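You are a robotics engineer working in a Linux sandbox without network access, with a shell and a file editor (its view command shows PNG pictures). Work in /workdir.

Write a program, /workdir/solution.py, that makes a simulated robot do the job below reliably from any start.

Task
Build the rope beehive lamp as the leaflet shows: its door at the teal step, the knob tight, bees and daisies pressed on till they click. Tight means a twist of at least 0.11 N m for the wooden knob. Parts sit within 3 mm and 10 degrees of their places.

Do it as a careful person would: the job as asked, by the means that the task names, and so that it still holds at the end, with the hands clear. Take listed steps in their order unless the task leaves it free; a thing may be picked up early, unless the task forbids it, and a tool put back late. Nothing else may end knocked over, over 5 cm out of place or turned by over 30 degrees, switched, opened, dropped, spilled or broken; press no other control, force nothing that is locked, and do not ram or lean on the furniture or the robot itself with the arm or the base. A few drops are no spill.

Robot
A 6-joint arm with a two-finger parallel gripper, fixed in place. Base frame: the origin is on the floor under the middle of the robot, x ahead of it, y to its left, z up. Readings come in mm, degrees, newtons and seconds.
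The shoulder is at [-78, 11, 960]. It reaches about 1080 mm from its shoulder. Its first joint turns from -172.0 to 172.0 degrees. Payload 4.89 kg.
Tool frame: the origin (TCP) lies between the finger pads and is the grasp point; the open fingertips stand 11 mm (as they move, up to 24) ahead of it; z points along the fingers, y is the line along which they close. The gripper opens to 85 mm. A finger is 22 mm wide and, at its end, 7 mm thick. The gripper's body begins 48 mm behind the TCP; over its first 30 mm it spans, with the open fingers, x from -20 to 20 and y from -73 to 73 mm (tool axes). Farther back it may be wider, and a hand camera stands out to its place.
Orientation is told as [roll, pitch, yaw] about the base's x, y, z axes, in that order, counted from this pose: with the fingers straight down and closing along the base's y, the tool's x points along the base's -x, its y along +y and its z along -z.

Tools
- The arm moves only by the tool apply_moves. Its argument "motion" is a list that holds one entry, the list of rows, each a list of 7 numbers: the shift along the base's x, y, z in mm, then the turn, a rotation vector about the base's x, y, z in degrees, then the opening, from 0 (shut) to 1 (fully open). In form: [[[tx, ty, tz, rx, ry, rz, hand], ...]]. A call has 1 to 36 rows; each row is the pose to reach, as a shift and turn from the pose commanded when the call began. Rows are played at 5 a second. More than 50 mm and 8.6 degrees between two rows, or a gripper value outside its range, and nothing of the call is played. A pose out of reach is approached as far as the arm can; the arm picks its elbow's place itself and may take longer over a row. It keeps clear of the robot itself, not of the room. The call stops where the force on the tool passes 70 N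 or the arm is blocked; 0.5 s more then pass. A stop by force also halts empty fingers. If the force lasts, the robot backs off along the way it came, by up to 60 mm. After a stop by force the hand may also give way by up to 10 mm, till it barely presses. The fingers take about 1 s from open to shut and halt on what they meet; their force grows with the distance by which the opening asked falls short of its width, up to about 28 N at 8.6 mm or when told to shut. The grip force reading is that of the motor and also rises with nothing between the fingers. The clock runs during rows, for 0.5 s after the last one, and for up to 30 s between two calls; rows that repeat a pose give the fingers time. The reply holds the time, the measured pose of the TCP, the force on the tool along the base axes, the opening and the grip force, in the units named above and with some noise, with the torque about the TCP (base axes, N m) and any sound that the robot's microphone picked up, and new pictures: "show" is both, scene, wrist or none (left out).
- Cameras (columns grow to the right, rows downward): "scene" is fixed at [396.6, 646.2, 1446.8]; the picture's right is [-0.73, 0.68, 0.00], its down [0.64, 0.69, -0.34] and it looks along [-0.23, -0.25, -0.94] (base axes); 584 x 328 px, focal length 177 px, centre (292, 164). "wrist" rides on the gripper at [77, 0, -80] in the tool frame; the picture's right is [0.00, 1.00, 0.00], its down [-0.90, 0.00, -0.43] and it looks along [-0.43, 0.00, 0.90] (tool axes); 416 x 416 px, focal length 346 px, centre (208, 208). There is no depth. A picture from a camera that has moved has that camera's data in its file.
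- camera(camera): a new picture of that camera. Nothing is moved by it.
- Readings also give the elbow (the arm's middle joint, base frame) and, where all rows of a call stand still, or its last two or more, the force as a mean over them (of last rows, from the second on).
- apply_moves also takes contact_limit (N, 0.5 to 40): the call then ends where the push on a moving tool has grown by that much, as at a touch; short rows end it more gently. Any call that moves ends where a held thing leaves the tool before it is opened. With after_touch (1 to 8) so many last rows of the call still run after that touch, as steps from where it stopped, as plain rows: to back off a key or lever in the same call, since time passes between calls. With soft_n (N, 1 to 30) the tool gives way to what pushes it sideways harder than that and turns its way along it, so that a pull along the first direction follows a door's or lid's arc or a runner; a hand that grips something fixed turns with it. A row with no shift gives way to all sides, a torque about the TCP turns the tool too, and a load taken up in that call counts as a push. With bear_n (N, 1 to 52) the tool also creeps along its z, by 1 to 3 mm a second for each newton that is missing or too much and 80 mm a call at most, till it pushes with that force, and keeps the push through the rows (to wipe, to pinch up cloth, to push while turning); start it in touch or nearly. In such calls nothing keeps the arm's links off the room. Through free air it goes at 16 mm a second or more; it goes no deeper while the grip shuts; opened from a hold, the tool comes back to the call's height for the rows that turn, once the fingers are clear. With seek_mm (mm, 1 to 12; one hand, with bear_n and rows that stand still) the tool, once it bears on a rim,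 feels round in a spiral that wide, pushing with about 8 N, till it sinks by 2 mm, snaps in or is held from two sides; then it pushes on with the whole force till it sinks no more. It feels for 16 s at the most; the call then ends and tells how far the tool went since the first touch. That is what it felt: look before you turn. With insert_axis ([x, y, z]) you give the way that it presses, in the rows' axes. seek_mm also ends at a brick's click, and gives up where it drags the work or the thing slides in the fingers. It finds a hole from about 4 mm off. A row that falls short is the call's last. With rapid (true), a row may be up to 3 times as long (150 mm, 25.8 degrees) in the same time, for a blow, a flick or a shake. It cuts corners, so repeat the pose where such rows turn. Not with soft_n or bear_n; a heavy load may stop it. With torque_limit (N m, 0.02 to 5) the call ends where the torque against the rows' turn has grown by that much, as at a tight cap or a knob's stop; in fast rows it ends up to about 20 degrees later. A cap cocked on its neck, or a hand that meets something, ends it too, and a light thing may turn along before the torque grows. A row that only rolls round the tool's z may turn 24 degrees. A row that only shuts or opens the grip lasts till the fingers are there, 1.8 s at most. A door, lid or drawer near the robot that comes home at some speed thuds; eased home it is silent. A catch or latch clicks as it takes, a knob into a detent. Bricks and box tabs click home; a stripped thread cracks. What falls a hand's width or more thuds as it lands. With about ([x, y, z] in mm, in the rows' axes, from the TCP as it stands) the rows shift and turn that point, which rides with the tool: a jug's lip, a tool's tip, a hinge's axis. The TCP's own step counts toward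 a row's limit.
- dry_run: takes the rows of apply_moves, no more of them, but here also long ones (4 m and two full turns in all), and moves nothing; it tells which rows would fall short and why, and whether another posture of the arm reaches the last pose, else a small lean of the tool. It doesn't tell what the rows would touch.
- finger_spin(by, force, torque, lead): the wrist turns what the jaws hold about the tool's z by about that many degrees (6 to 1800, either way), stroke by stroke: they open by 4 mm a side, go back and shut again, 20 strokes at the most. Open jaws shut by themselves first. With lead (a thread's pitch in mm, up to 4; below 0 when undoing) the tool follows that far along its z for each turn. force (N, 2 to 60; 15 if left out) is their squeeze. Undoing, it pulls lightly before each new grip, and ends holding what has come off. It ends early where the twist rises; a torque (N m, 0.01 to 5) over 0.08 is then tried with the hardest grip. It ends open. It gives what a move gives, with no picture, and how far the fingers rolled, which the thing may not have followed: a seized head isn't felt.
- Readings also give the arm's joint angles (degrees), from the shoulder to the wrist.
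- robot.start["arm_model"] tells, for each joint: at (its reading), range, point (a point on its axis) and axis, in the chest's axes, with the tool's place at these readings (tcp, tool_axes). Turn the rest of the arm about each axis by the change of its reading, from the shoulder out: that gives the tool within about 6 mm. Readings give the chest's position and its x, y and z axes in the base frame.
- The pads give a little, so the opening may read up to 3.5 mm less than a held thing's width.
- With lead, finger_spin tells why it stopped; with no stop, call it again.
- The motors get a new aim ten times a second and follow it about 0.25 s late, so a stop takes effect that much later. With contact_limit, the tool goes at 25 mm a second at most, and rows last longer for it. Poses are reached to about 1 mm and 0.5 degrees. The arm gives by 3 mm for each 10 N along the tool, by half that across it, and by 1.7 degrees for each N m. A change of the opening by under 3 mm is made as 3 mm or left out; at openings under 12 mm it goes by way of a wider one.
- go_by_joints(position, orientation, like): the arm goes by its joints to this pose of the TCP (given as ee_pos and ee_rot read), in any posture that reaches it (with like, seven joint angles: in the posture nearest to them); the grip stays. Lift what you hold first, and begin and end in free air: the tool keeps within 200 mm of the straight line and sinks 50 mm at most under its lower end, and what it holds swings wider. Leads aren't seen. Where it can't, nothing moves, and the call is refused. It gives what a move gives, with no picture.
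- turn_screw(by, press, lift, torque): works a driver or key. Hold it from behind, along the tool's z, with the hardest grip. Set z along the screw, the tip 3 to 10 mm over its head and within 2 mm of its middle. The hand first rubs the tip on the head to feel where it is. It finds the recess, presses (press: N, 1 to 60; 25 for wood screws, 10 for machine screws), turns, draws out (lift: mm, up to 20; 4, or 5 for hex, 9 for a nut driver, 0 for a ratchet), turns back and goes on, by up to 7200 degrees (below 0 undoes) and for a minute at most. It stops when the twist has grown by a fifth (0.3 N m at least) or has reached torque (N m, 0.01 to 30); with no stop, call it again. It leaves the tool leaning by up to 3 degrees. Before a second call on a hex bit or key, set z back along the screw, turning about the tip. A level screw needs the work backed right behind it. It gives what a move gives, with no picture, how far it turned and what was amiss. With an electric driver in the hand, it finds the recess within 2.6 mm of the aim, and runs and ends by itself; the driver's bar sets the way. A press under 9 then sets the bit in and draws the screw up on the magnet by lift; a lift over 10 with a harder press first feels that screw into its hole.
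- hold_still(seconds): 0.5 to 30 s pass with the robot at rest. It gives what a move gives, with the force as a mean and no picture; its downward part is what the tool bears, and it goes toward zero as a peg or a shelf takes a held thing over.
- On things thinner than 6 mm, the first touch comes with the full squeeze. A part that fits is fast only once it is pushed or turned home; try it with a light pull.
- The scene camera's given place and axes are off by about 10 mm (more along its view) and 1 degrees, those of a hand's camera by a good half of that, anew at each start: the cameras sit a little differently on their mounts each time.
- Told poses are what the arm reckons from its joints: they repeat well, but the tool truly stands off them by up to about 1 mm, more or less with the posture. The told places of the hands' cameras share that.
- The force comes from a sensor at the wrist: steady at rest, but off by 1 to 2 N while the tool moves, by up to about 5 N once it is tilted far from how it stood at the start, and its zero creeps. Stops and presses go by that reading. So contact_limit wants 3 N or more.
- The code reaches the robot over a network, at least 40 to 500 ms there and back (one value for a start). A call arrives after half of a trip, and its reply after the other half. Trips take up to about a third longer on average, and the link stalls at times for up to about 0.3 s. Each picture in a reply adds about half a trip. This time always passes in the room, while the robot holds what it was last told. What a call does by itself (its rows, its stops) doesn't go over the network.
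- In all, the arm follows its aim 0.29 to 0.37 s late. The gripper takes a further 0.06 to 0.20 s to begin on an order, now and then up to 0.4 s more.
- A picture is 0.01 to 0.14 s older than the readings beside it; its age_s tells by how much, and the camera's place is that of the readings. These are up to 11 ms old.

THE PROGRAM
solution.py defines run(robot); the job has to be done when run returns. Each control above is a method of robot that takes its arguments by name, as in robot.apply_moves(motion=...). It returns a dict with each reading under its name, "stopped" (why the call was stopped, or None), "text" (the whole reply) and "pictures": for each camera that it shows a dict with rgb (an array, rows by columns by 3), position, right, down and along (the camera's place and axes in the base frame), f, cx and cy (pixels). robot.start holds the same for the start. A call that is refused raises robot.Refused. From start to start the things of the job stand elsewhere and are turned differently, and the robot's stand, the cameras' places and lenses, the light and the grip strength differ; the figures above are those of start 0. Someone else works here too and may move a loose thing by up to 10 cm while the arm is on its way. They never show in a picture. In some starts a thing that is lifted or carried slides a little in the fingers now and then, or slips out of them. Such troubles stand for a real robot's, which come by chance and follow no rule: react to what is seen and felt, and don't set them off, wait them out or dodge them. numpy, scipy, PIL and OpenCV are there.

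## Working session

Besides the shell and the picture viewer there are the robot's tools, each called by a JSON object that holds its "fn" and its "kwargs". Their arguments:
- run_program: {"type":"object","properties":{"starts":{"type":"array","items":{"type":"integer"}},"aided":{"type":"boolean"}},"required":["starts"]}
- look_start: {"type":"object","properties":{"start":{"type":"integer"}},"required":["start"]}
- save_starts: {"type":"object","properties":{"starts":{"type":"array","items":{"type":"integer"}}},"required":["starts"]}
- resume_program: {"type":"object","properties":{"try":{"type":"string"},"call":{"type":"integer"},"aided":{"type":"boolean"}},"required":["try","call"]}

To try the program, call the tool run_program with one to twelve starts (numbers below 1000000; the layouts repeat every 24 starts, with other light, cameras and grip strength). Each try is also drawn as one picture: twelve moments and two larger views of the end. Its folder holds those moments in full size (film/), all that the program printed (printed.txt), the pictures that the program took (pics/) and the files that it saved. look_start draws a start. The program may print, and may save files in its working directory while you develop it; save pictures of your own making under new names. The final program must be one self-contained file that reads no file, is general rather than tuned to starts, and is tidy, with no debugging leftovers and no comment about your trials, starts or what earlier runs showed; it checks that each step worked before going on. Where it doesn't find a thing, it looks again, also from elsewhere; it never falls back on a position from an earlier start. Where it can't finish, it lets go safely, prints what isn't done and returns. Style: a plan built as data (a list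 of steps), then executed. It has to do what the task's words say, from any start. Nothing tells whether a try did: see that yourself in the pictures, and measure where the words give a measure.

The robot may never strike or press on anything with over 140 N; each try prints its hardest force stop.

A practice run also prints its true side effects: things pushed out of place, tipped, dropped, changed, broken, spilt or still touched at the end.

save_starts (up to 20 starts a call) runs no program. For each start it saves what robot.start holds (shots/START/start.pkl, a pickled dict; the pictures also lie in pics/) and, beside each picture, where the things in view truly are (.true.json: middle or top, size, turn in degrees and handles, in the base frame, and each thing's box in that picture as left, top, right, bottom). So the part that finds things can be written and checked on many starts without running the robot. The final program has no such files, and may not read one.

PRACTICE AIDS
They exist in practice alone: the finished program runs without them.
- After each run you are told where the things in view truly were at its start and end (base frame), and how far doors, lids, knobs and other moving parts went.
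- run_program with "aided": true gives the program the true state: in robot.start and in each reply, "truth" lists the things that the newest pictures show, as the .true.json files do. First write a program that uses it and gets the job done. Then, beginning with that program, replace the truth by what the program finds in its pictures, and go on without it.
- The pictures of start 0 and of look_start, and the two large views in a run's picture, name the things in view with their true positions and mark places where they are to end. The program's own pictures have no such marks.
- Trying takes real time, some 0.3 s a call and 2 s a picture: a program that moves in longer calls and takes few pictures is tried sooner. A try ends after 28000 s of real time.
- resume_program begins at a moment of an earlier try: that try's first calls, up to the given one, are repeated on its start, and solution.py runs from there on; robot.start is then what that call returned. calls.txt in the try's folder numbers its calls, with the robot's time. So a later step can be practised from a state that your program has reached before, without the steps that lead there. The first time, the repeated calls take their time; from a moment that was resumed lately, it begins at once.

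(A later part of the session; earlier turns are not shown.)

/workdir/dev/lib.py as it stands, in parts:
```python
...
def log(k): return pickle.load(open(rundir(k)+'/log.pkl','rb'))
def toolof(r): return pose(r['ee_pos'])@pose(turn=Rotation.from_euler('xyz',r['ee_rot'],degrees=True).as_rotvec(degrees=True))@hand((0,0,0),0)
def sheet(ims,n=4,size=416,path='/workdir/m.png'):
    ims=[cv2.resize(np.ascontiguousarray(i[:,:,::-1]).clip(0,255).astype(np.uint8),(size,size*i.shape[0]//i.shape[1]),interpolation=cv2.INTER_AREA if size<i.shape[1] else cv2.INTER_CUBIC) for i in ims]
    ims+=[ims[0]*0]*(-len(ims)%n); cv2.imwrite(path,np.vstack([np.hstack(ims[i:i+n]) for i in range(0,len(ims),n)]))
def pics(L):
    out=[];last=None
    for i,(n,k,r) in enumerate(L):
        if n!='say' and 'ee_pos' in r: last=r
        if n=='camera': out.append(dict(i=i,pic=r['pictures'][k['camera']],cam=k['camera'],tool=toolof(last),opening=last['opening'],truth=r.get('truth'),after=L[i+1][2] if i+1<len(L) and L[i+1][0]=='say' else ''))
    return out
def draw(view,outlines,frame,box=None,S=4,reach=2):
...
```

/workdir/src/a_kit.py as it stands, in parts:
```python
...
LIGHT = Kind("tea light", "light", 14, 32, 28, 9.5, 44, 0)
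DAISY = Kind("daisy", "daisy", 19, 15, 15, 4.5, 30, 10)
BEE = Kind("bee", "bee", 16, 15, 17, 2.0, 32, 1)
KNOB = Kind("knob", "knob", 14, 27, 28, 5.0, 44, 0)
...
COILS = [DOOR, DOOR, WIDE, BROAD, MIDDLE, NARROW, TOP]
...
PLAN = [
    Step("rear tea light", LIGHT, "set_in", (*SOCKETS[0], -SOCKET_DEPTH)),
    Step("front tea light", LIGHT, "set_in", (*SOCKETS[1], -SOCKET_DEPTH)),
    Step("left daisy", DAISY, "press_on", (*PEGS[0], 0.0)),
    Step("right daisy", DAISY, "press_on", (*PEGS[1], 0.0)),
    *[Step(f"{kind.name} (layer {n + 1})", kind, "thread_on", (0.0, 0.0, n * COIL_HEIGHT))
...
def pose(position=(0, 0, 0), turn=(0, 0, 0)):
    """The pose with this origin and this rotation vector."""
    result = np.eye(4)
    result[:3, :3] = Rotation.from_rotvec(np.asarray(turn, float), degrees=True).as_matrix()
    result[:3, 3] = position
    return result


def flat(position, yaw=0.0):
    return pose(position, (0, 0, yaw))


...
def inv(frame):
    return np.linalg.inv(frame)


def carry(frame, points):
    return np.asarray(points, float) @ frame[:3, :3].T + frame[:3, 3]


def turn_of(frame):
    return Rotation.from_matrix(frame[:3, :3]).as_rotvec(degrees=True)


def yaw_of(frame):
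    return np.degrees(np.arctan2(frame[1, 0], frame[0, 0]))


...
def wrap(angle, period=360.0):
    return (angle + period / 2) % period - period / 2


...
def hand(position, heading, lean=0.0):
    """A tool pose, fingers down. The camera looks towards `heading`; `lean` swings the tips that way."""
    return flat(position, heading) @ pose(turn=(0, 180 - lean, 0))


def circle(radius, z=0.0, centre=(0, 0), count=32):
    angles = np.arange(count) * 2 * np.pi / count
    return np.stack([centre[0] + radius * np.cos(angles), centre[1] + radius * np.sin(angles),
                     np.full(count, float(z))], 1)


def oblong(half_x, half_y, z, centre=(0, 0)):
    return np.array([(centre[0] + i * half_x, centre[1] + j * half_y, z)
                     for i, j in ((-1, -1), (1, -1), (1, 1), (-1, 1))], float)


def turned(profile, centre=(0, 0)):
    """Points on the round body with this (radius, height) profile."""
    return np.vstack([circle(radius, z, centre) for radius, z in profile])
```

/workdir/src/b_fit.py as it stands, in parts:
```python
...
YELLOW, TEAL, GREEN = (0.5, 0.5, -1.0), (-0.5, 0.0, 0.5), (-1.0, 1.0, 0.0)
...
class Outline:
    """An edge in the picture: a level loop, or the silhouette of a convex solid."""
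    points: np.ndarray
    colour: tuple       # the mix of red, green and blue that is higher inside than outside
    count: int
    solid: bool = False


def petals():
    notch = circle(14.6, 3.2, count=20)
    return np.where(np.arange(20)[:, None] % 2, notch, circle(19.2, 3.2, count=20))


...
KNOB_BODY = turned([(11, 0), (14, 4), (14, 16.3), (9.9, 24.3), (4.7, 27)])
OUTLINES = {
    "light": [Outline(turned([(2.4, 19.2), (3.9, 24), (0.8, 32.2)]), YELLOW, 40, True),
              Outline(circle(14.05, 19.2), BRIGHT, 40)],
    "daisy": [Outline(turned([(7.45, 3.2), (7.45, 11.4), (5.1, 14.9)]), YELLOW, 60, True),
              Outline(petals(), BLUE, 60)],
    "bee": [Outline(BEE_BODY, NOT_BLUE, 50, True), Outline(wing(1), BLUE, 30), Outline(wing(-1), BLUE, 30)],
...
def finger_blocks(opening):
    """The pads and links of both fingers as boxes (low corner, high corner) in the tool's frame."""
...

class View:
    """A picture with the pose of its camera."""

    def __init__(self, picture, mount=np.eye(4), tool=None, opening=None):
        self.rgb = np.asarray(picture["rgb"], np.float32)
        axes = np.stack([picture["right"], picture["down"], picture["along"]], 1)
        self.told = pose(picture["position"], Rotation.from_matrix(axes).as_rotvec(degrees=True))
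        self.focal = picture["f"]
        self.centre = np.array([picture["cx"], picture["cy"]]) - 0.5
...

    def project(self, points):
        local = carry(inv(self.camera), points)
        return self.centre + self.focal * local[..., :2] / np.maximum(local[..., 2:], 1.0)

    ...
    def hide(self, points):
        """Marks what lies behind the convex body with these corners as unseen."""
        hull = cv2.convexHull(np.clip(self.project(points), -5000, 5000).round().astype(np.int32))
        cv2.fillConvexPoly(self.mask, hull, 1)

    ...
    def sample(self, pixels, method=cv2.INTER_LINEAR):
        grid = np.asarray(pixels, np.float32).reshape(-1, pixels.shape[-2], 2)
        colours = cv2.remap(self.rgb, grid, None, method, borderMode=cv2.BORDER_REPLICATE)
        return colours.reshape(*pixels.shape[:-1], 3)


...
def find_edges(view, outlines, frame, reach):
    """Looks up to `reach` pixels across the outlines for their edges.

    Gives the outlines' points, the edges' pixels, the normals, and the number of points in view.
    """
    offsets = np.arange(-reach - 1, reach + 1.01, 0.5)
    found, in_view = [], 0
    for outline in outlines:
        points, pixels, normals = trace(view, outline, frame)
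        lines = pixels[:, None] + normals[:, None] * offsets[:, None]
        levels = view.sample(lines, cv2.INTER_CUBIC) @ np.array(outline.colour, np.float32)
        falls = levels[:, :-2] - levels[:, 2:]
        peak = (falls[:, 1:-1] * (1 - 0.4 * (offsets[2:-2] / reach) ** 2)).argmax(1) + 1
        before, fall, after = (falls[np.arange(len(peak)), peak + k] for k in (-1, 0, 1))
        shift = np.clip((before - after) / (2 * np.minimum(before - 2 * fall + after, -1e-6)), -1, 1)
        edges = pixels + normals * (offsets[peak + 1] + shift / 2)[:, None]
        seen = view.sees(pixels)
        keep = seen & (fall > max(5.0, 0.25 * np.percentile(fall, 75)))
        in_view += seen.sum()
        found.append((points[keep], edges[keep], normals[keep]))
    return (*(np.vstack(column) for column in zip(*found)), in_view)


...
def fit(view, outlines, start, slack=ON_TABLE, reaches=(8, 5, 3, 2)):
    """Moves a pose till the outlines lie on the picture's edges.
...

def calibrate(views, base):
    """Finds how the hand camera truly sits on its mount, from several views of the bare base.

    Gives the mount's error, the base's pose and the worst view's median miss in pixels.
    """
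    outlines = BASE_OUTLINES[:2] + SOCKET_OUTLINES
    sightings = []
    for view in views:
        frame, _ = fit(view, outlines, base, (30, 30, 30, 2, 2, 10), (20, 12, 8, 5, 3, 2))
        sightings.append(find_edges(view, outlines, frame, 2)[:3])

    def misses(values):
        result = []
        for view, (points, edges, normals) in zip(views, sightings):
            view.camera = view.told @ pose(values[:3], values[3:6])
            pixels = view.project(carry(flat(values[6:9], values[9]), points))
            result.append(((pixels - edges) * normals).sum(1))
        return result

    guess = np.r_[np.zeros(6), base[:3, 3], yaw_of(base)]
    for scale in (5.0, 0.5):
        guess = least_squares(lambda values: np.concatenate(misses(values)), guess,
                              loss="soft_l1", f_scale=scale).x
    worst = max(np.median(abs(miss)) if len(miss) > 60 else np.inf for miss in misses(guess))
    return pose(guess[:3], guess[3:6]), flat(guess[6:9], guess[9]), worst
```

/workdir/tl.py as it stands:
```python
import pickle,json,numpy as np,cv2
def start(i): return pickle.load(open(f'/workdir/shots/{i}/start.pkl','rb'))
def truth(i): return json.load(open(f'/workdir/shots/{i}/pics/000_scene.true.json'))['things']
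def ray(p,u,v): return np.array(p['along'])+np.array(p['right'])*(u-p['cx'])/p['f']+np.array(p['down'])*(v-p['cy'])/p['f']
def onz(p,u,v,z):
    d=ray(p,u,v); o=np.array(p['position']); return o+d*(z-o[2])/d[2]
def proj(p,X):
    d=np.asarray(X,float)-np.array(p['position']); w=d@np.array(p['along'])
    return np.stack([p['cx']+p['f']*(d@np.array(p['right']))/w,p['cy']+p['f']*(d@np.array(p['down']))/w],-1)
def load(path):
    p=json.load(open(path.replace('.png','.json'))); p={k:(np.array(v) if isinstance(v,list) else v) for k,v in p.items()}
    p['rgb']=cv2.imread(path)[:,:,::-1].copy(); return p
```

View /workdir/m.png

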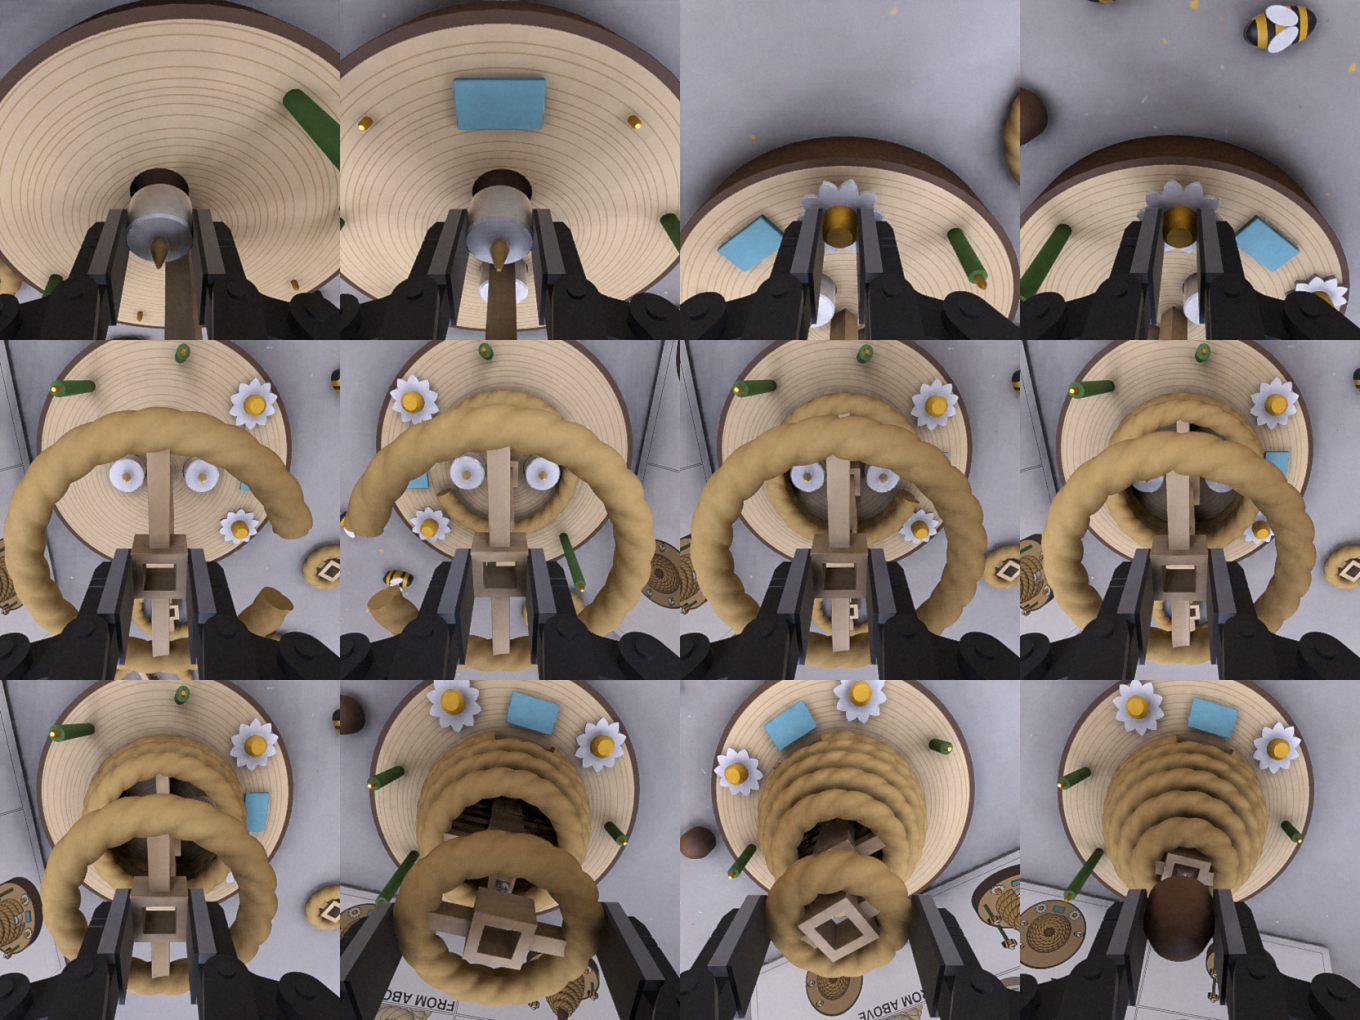

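```bash
cd /workdir && cat > dev/t6.py <<'E'
import sys,time,json; sys.path.insert(0,'/workdir/dev'); sys.path.insert(0,'/workdir')
from lib import *
import tl
for i in range(24):
    s=tl.start(i); p=s['pictures']['wrist']; v=View(p); m=inv(toolof(s))@v.told
    print(i,m[:3,3].round(1),end='; ')
print()
L=log('009')
for p in pics(L)[20:26]:
    r=[r for n,k,r in L[:p['i']] if n=='apply_moves'][-1]
    print(list(p['pic']['position']),list(np.round(p['pic']['along'],5).tolist()),r['ee_pos'],r['ee_rot'],p['pic'].get('age_s'), (inv(p['tool'])@View(p['pic']).told)[:3,3], turn_of(inv(p['tool'])@View(p['pic']).told@inv(inv(pics(L)[0]['tool'])@View(pics(L)[0]['pic']).told)))
E
python3 dev/t6.py
```

```text
0 [ 76.5   0.3 -80.3]; 1 [ 76.4   0.  -80.3]; 2 [ 76.9  -0.2 -80.5]; 3 [ 77.    0.4 -80.4]; 4 [ 72.8   0.  -71.4]; 5 [ 77.3   0.1 -80.4]; 6 [ 76.9   0.3 -80.3]; 7 [ 77.1  -0.4 -80.5]; 8 [ 76.6  -0.2 -80. ]; 9 [ 76.8  -0.4 -80.4]; 10 [ 77.1  -0.7 -80.4]; 11 [ 77.2  -0.2 -80.3]; 12 [ 76.6  -0.6 -80.6]; 13 [ 76.4   0.4 -80.4]; 14 [ 77.3  -0.4 -80.3]; 15 [ 77.4  -0.1 -80.5]; 16 [ 76.4  -0.4 -80.1]; 17 [ 77.3  -0.1 -80.1]; 18 [ 76.4  -0.2 -80.6]; 19 [ 76.6   0.5 -80.3]; 20 [ 76.4   0.  -80.5]; 21 [ 76.5  -0.4 -80.7]; 22 [ 77.4  -0.1 -80.4]; 23 [ 76.9   0.1 -80.3]; 
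[np.float64(516.6), np.float64(441.5), np.float64(880.9)] [0.2561, 0.5232, -0.8128] [555.4, 522.3, 815.4] [0.1, -10.1, 63.9] 0.051 [ 76.75  -0.56 -80.2 ] [0.21 0.01 0.02]
[np.float64(516.9), np.float64(441.9), np.float64(839.2)] [0.2562, 0.5231, -0.8128] [555.9, 522.4, 773.3] [0.0, -10.1, 63.9] 0.036 [ 76.51  -0.39 -80.57] [0.13 0.01 0.01]
[np.float64(346.7), np.float64(628.6), np.float64(882.6)] [0.414, 0.4096, -0.8128] [409.8, 691.7, 816.9] [0.1, -10.1, 44.6] 0.048 [ 76.33  -0.48 -80.33] [0.17 0.02 0.02]
[np.float64(346.7), np.float64(629.8), np.float64(910.1)] [0.4141, 0.4098, -0.8128] [410.0, 692.7, 844.2] [0.1, -10.1, 44.6] 0.025 [ 76.3   -0.2  -80.53] [0.16 0.01 0.02]
[np.float64(392.7), np.float64(388.9), np.float64(1035.9)] [0.2832, 0.3291, -0.9008] [442.7, 447.5, 955.8] [-0.1, -0.2, 49.5] 0.043 [ 76.75  -0.18 -80.37] [ 0.14  0.   -0.  ]
[np.float64(388.5), np.float64(448.7), np.float64(875.1)] [0.4132, 0.1198, -0.9028] [461.6, 469.9, 794.4] [0.1, 0.1, 16.0] 0.024 [ 76.25  -0.09 -80.57] [ 0.14 -0.04  0.03]
```

```bash
cd /workdir && cat > dev/t6.py <<'E'
import sys,time,json; sys.path.insert(0,'/workdir/dev'); sys.path.insert(0,'/workdir')
from lib import *
L=log('009'); last=None; D=[]
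for n,k,r in L:
    if n=='apply_moves':
        m=np.array(k['motion'][0])
        if last is not None and abs(m[:,:6]).max()<1e-6 and m[0,6]>0.3 and last['finger_force']<5: D.append(np.r_[np.array(r['ee_pos'])-last['ee_pos'],wrap(np.array(r['ee_rot'])-last['ee_rot'])])
    if n!='say' and 'ee_pos' in r: last=r
print(np.array(D).std(0)/2**.5,len(D))
P=pics(L); M=np.array([np.r_[(inv(p['tool'])@View(p['pic']).told)[:3,3],turn_of(inv(p['tool'])@View(p['pic']).told@inv(inv(P[0]['tool'])@View(P[0]['pic']).told))] for p in P])
print(M.mean(0),M.std(0)); 
W=np.array([View(p['pic']).told[:3,3]-carry(p['tool'],M.mean(0)[:3]) for p in P]); print(W.mean(0),W.std(0))
for p,w in list(zip(P,W))[14:34]: print(p['tool'][:3,3].round(),w,p['after'][:10])
E
python3 dev/t6.py
```

```text
[0.13 0.13 0.04 0.02 0.03 0.02] 18
[ 76.72  -0.29 -80.37   0.15   0.     0.02] [0.29 0.3  0.16 0.05 0.05 0.03]
[0.23 0.01 0.  ] [0.22 0.27 0.16]
[ 54. 705. 956.] [ 0.4 -0.2 -0. ] take rear 
[ 53. 732. 815.] [ 0.33 -0.06  0.17]   refit [1
[ 54. 733. 774.] [ 0.33 -0.06  0.07]   refit [0
[460. 738. 818.] [ 0.61 -0.3   0.13]   held [1.
[458. 738. 845.] [ 0.61 -0.3  -0.17]   inspect 
[537. 503. 956.] [0.39 0.15 0.03] take front
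[555. 522. 815.] [ 0.24 -0.13 -0.17]   refit [ 
[556. 522. 773.] [0.17 0.11 0.23]   refit [0
[410. 692. 817.] [0.41 0.14 0.03]   held [0.
[410. 693. 844.] [0.21 0.34 0.23]   inspect 
[443. 448. 956.] [-0.11  0.05 -0.01] take left 
[462. 470. 794.] [0.39 0.32 0.19]   refit [-
[464. 470. 769.] [-0.01  0.32 -0.11]   refit [ 
[348. 706. 820.] [0.49 0.39 0.16]   held [0.
[349. 706. 824.] [ 0.33  0.33 -0.04]   inspect 
[272. 562. 956.] [ 0.23 -0.05 -0.04] take right
[282. 590. 794.] [-0.04  0.06 -0.04]   refit [0
[283. 591. 770.] [ 0.26 -0.14 -0.04]   refit [-
[423. 630. 820.] [-0.15 -0.26 -0.01]   held [-0
[424. 630. 827.] [ 0.23  0.09 -0.24]   inspect 
```

```bash
cd /workdir && python3 - <<'E'
s=open('src/b_fit.py').read()
a=s.index("class View:"); b=s.index("    def project(")
s=s[:a]+'''def camera_of(picture):
    axes = np.stack([picture["right"], picture["down"], picture["along"]], 1)
    return pose(picture["position"], Rotation.from_matrix(axes).as_rotvec(degrees=True))


class View:
    """A picture with the pose of its camera; for the hand camera, also the tool's."""

    def __init__(self, picture, tool=None, mount=None, opening=None):
        self.rgb = np.asarray(picture["rgb"], np.float32)
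        self.focal = picture["f"]
        self.centre = np.array([picture["cx"], picture["cy"]]) - 0.5
        self.size = np.array(self.rgb.shape[1::-1])
        self.tool = tool
        self.camera = camera_of(picture) if tool is None else tool @ mount
        self.mask = np.zeros(self.rgb.shape[:2], np.uint8)
        for low, high in finger_blocks(opening) if tool is not None else ():
            corners = [oblong(*(high - low)[:2] / 2, z, (high + low)[:2] / 2) for z in (low[2], high[2])]
            self.hide(carry(tool, np.vstack(corners)))

'''+s[b:]
s=s.replace('''def calibrate(views, base):''','''def calibrate(views, mount, base):''')
s=s.replace("Gives the mount's error, the base's pose","Gives the camera's pose on the tool, the base's pose")
s=s.replace("view.camera = view.told @ pose(values[:3], values[3:6])","view.camera = view.tool @ mount @ pose(values[:3], values[3:6])")
s=s.replace("return pose(guess[:3], guess[3:6]), flat","return mount @ pose(guess[:3], guess[3:6]), flat")
s=s.replace('''    colour: tuple       # the mix of red, green and blue that is higher inside than outside''','''    colour: tuple       # the mix of red, green and blue that is higher inside than outside; None for any change''')
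s=s.replace('''        levels = view.sample(lines, cv2.INTER_CUBIC) @ np.array(outline.colour, np.float32)
        falls = levels[:, :-2] - levels[:, 2:]
''','''        colours = view.sample(lines, cv2.INTER_CUBIC)
        changes = colours[:, :-2] - colours[:, 2:]
        falls = changes @ outline.colour if outline.colour else np.sqrt(np.mean(changes ** 2, -1))
''')
open('src/b_fit.py','w').write(s)
s=open('dev/lib.py').read()
s+='''
def told_mount(s): return inv(toolof(s))@camera_of(s['pictures']['wrist'])
KINDS = {'battery tea light': LIGHT, 'wooden daisy': DAISY, 'resin bee': BEE, 'wooden knob': KNOB, **{k.name.replace(' ', ' rope '): k for k in COILS}}
'''
open('dev/lib.py','w').write(s)
E
cat > dev/t8.py <<'E'
import sys,time,json; sys.path.insert(0,'/workdir/dev'); sys.path.insert(0,'/workdir')
from lib import *
L=log('009'); P=pics(L)
M=pose([76.72,-.29,-80.37])@pose(turn=turn_of(told_mount(L[0][2])))@pose([3.98,2.4,6.37],[.42,.29,.28])
def ring(kind): return Outline(turned([(kind.radius-8+7.6*np.cos(a),7.8+7.6*np.sin(a)) for a in np.radians(np.arange(-60,61,20))]),None,60,True)
def held(kind):
    if kind is LIGHT: return [Outline(turned([(2.4, 19.2), (3.9, 24), (0.8, 32.2)]), YELLOW, 30, True),Outline(circle(13.3,20),None,30),Outline(turned([(12.5,0),(14,1.5),(14,18.7),(13.3,20)]),None,60,True)]
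    if kind is DAISY: return [OUTLINES['daisy'][0],Outline(petals(),None,100)]
    if kind is KNOB: return [Outline(KNOB_BODY,None,80,True)]
    return [Outline(o.points,None,o.count) for o in OUTLINES['coil']]+[ring(kind)]
ims=[]; steps=iter(PLAN)
for j,p in enumerate(P):
    if 'held' not in p['after']: continue
    st=next(steps); k=st.kind; q=P[j-1]; pre=P[j-2]
    t=min([t for t in pre['truth'] if KINDS.get(t['name']) is k],key=lambda t:np.hypot(*(t['centre'][:2]-pre['tool'][:2,3])))
    fr,_=fit(View(pre['pic'],pre['tool'],M,pre['opening']),OUTLINES[k.family],flat((*t['centre'][:2],740.72),t['yaw']))
    H=inv(q['tool'])@fr; A=flat((0,0,0),yaw_of(inv(fr)@q['tool']@hand((0,0,0),0)))
    o=[]
    for w in (q,p):
        v=View(w['pic'],w['tool'],M,w['opening']); s0=w['tool']@H
        f,sh=fit(v,held(k),s0,(5,5,5,5,5,8),(8,5,3,2,2)); d=inv(s0@A)@f@A
        o+=[d[:3,3].round(1),turn_of(d).round(1),'%.2f |'%sh]
    ims.append(draw(v,held(k),f,box=(128,195,160) if k.family!='coil' else (0,0,416),S=2.6 if k.family!='coil' else 1))
    print(k.name[:6],*o)
sheet(ims,n=4,size=380)
E
python3 dev/t8.py
```

```text
tea li [0.2 0.3 0.1] [ 0.2  1.  -3.6] 0.87 | [-0.4  0.4  0.5] [ 0.5  1.4 -1.9] 0.76 |
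tea li [-0.   0.1  0.2] [0.1 0.5 0.1] 0.83 | [-0.4  0.   0.6] [-0.   0.2 -1.1] 0.70 |
daisy [-0.9  0.1  1.7] [ 0.3 -0.4 -0.1] 0.85 | [-0.5 -0.1  1.9] [-2.3 -4.1 -1.3] 0.67 |
daisy [-1.1  0.5  1.6] [ 0.2 -0.4  0.1] 0.80 | [-0.8  0.5  1.2] [ 0.3 -0.4  0. ] 0.70 |
door c [-2.  -0.7  2.7] [ 0.   0.7 -0.2] 0.74 | [-2.1 -0.7  2.8] [ 0.1  0.5 -0.4] 0.74 |
door c [-1.8  1.5  2.7] [-0.2  0.4 -0.4] 0.70 | [-1.9  1.5  2.7] [-0.2  0.5 -0.5] 0.70 |
wide c [-0.5  0.2  1.3] [-0.4  0.  -0.9] 0.85 | [-0.6  0.2  1.3] [-0.3  0.3 -0.7] 0.74 |
broad  [-0.7 -0.2  1.7] [-0.1 -0.1 -0.5] 0.78 | [-0.9 -0.2  1.7] [-0.2  0.4 -0.5] 0.79 |
middle [-0.6  0.7  1.1] [-0.4 -0.1 -0.5] 0.86 | [-0.7  0.6  1.3] [-0.4 -0.  -1. ] 0.75 |
narrow [-1.1 -0.3  1.4] [-0.  -0.1 -0.3] 0.86 | [-1.4 -0.4  1.8] [-0.2  0.7 -0.3] 0.63 |
top co [-1.3  0.   1.6] [0.1 0.6 0.1] 0.87 | [-1.2  0.   2.1] [0.2 0.4 5.2] 0.77 |
knob [-2.1  0.   2.2] [ 0.7  0.5 -0.4] 0.85 | [-1.6 -0.1  3.8] [ 0.2  0.  -1.2] 0.77 |
```

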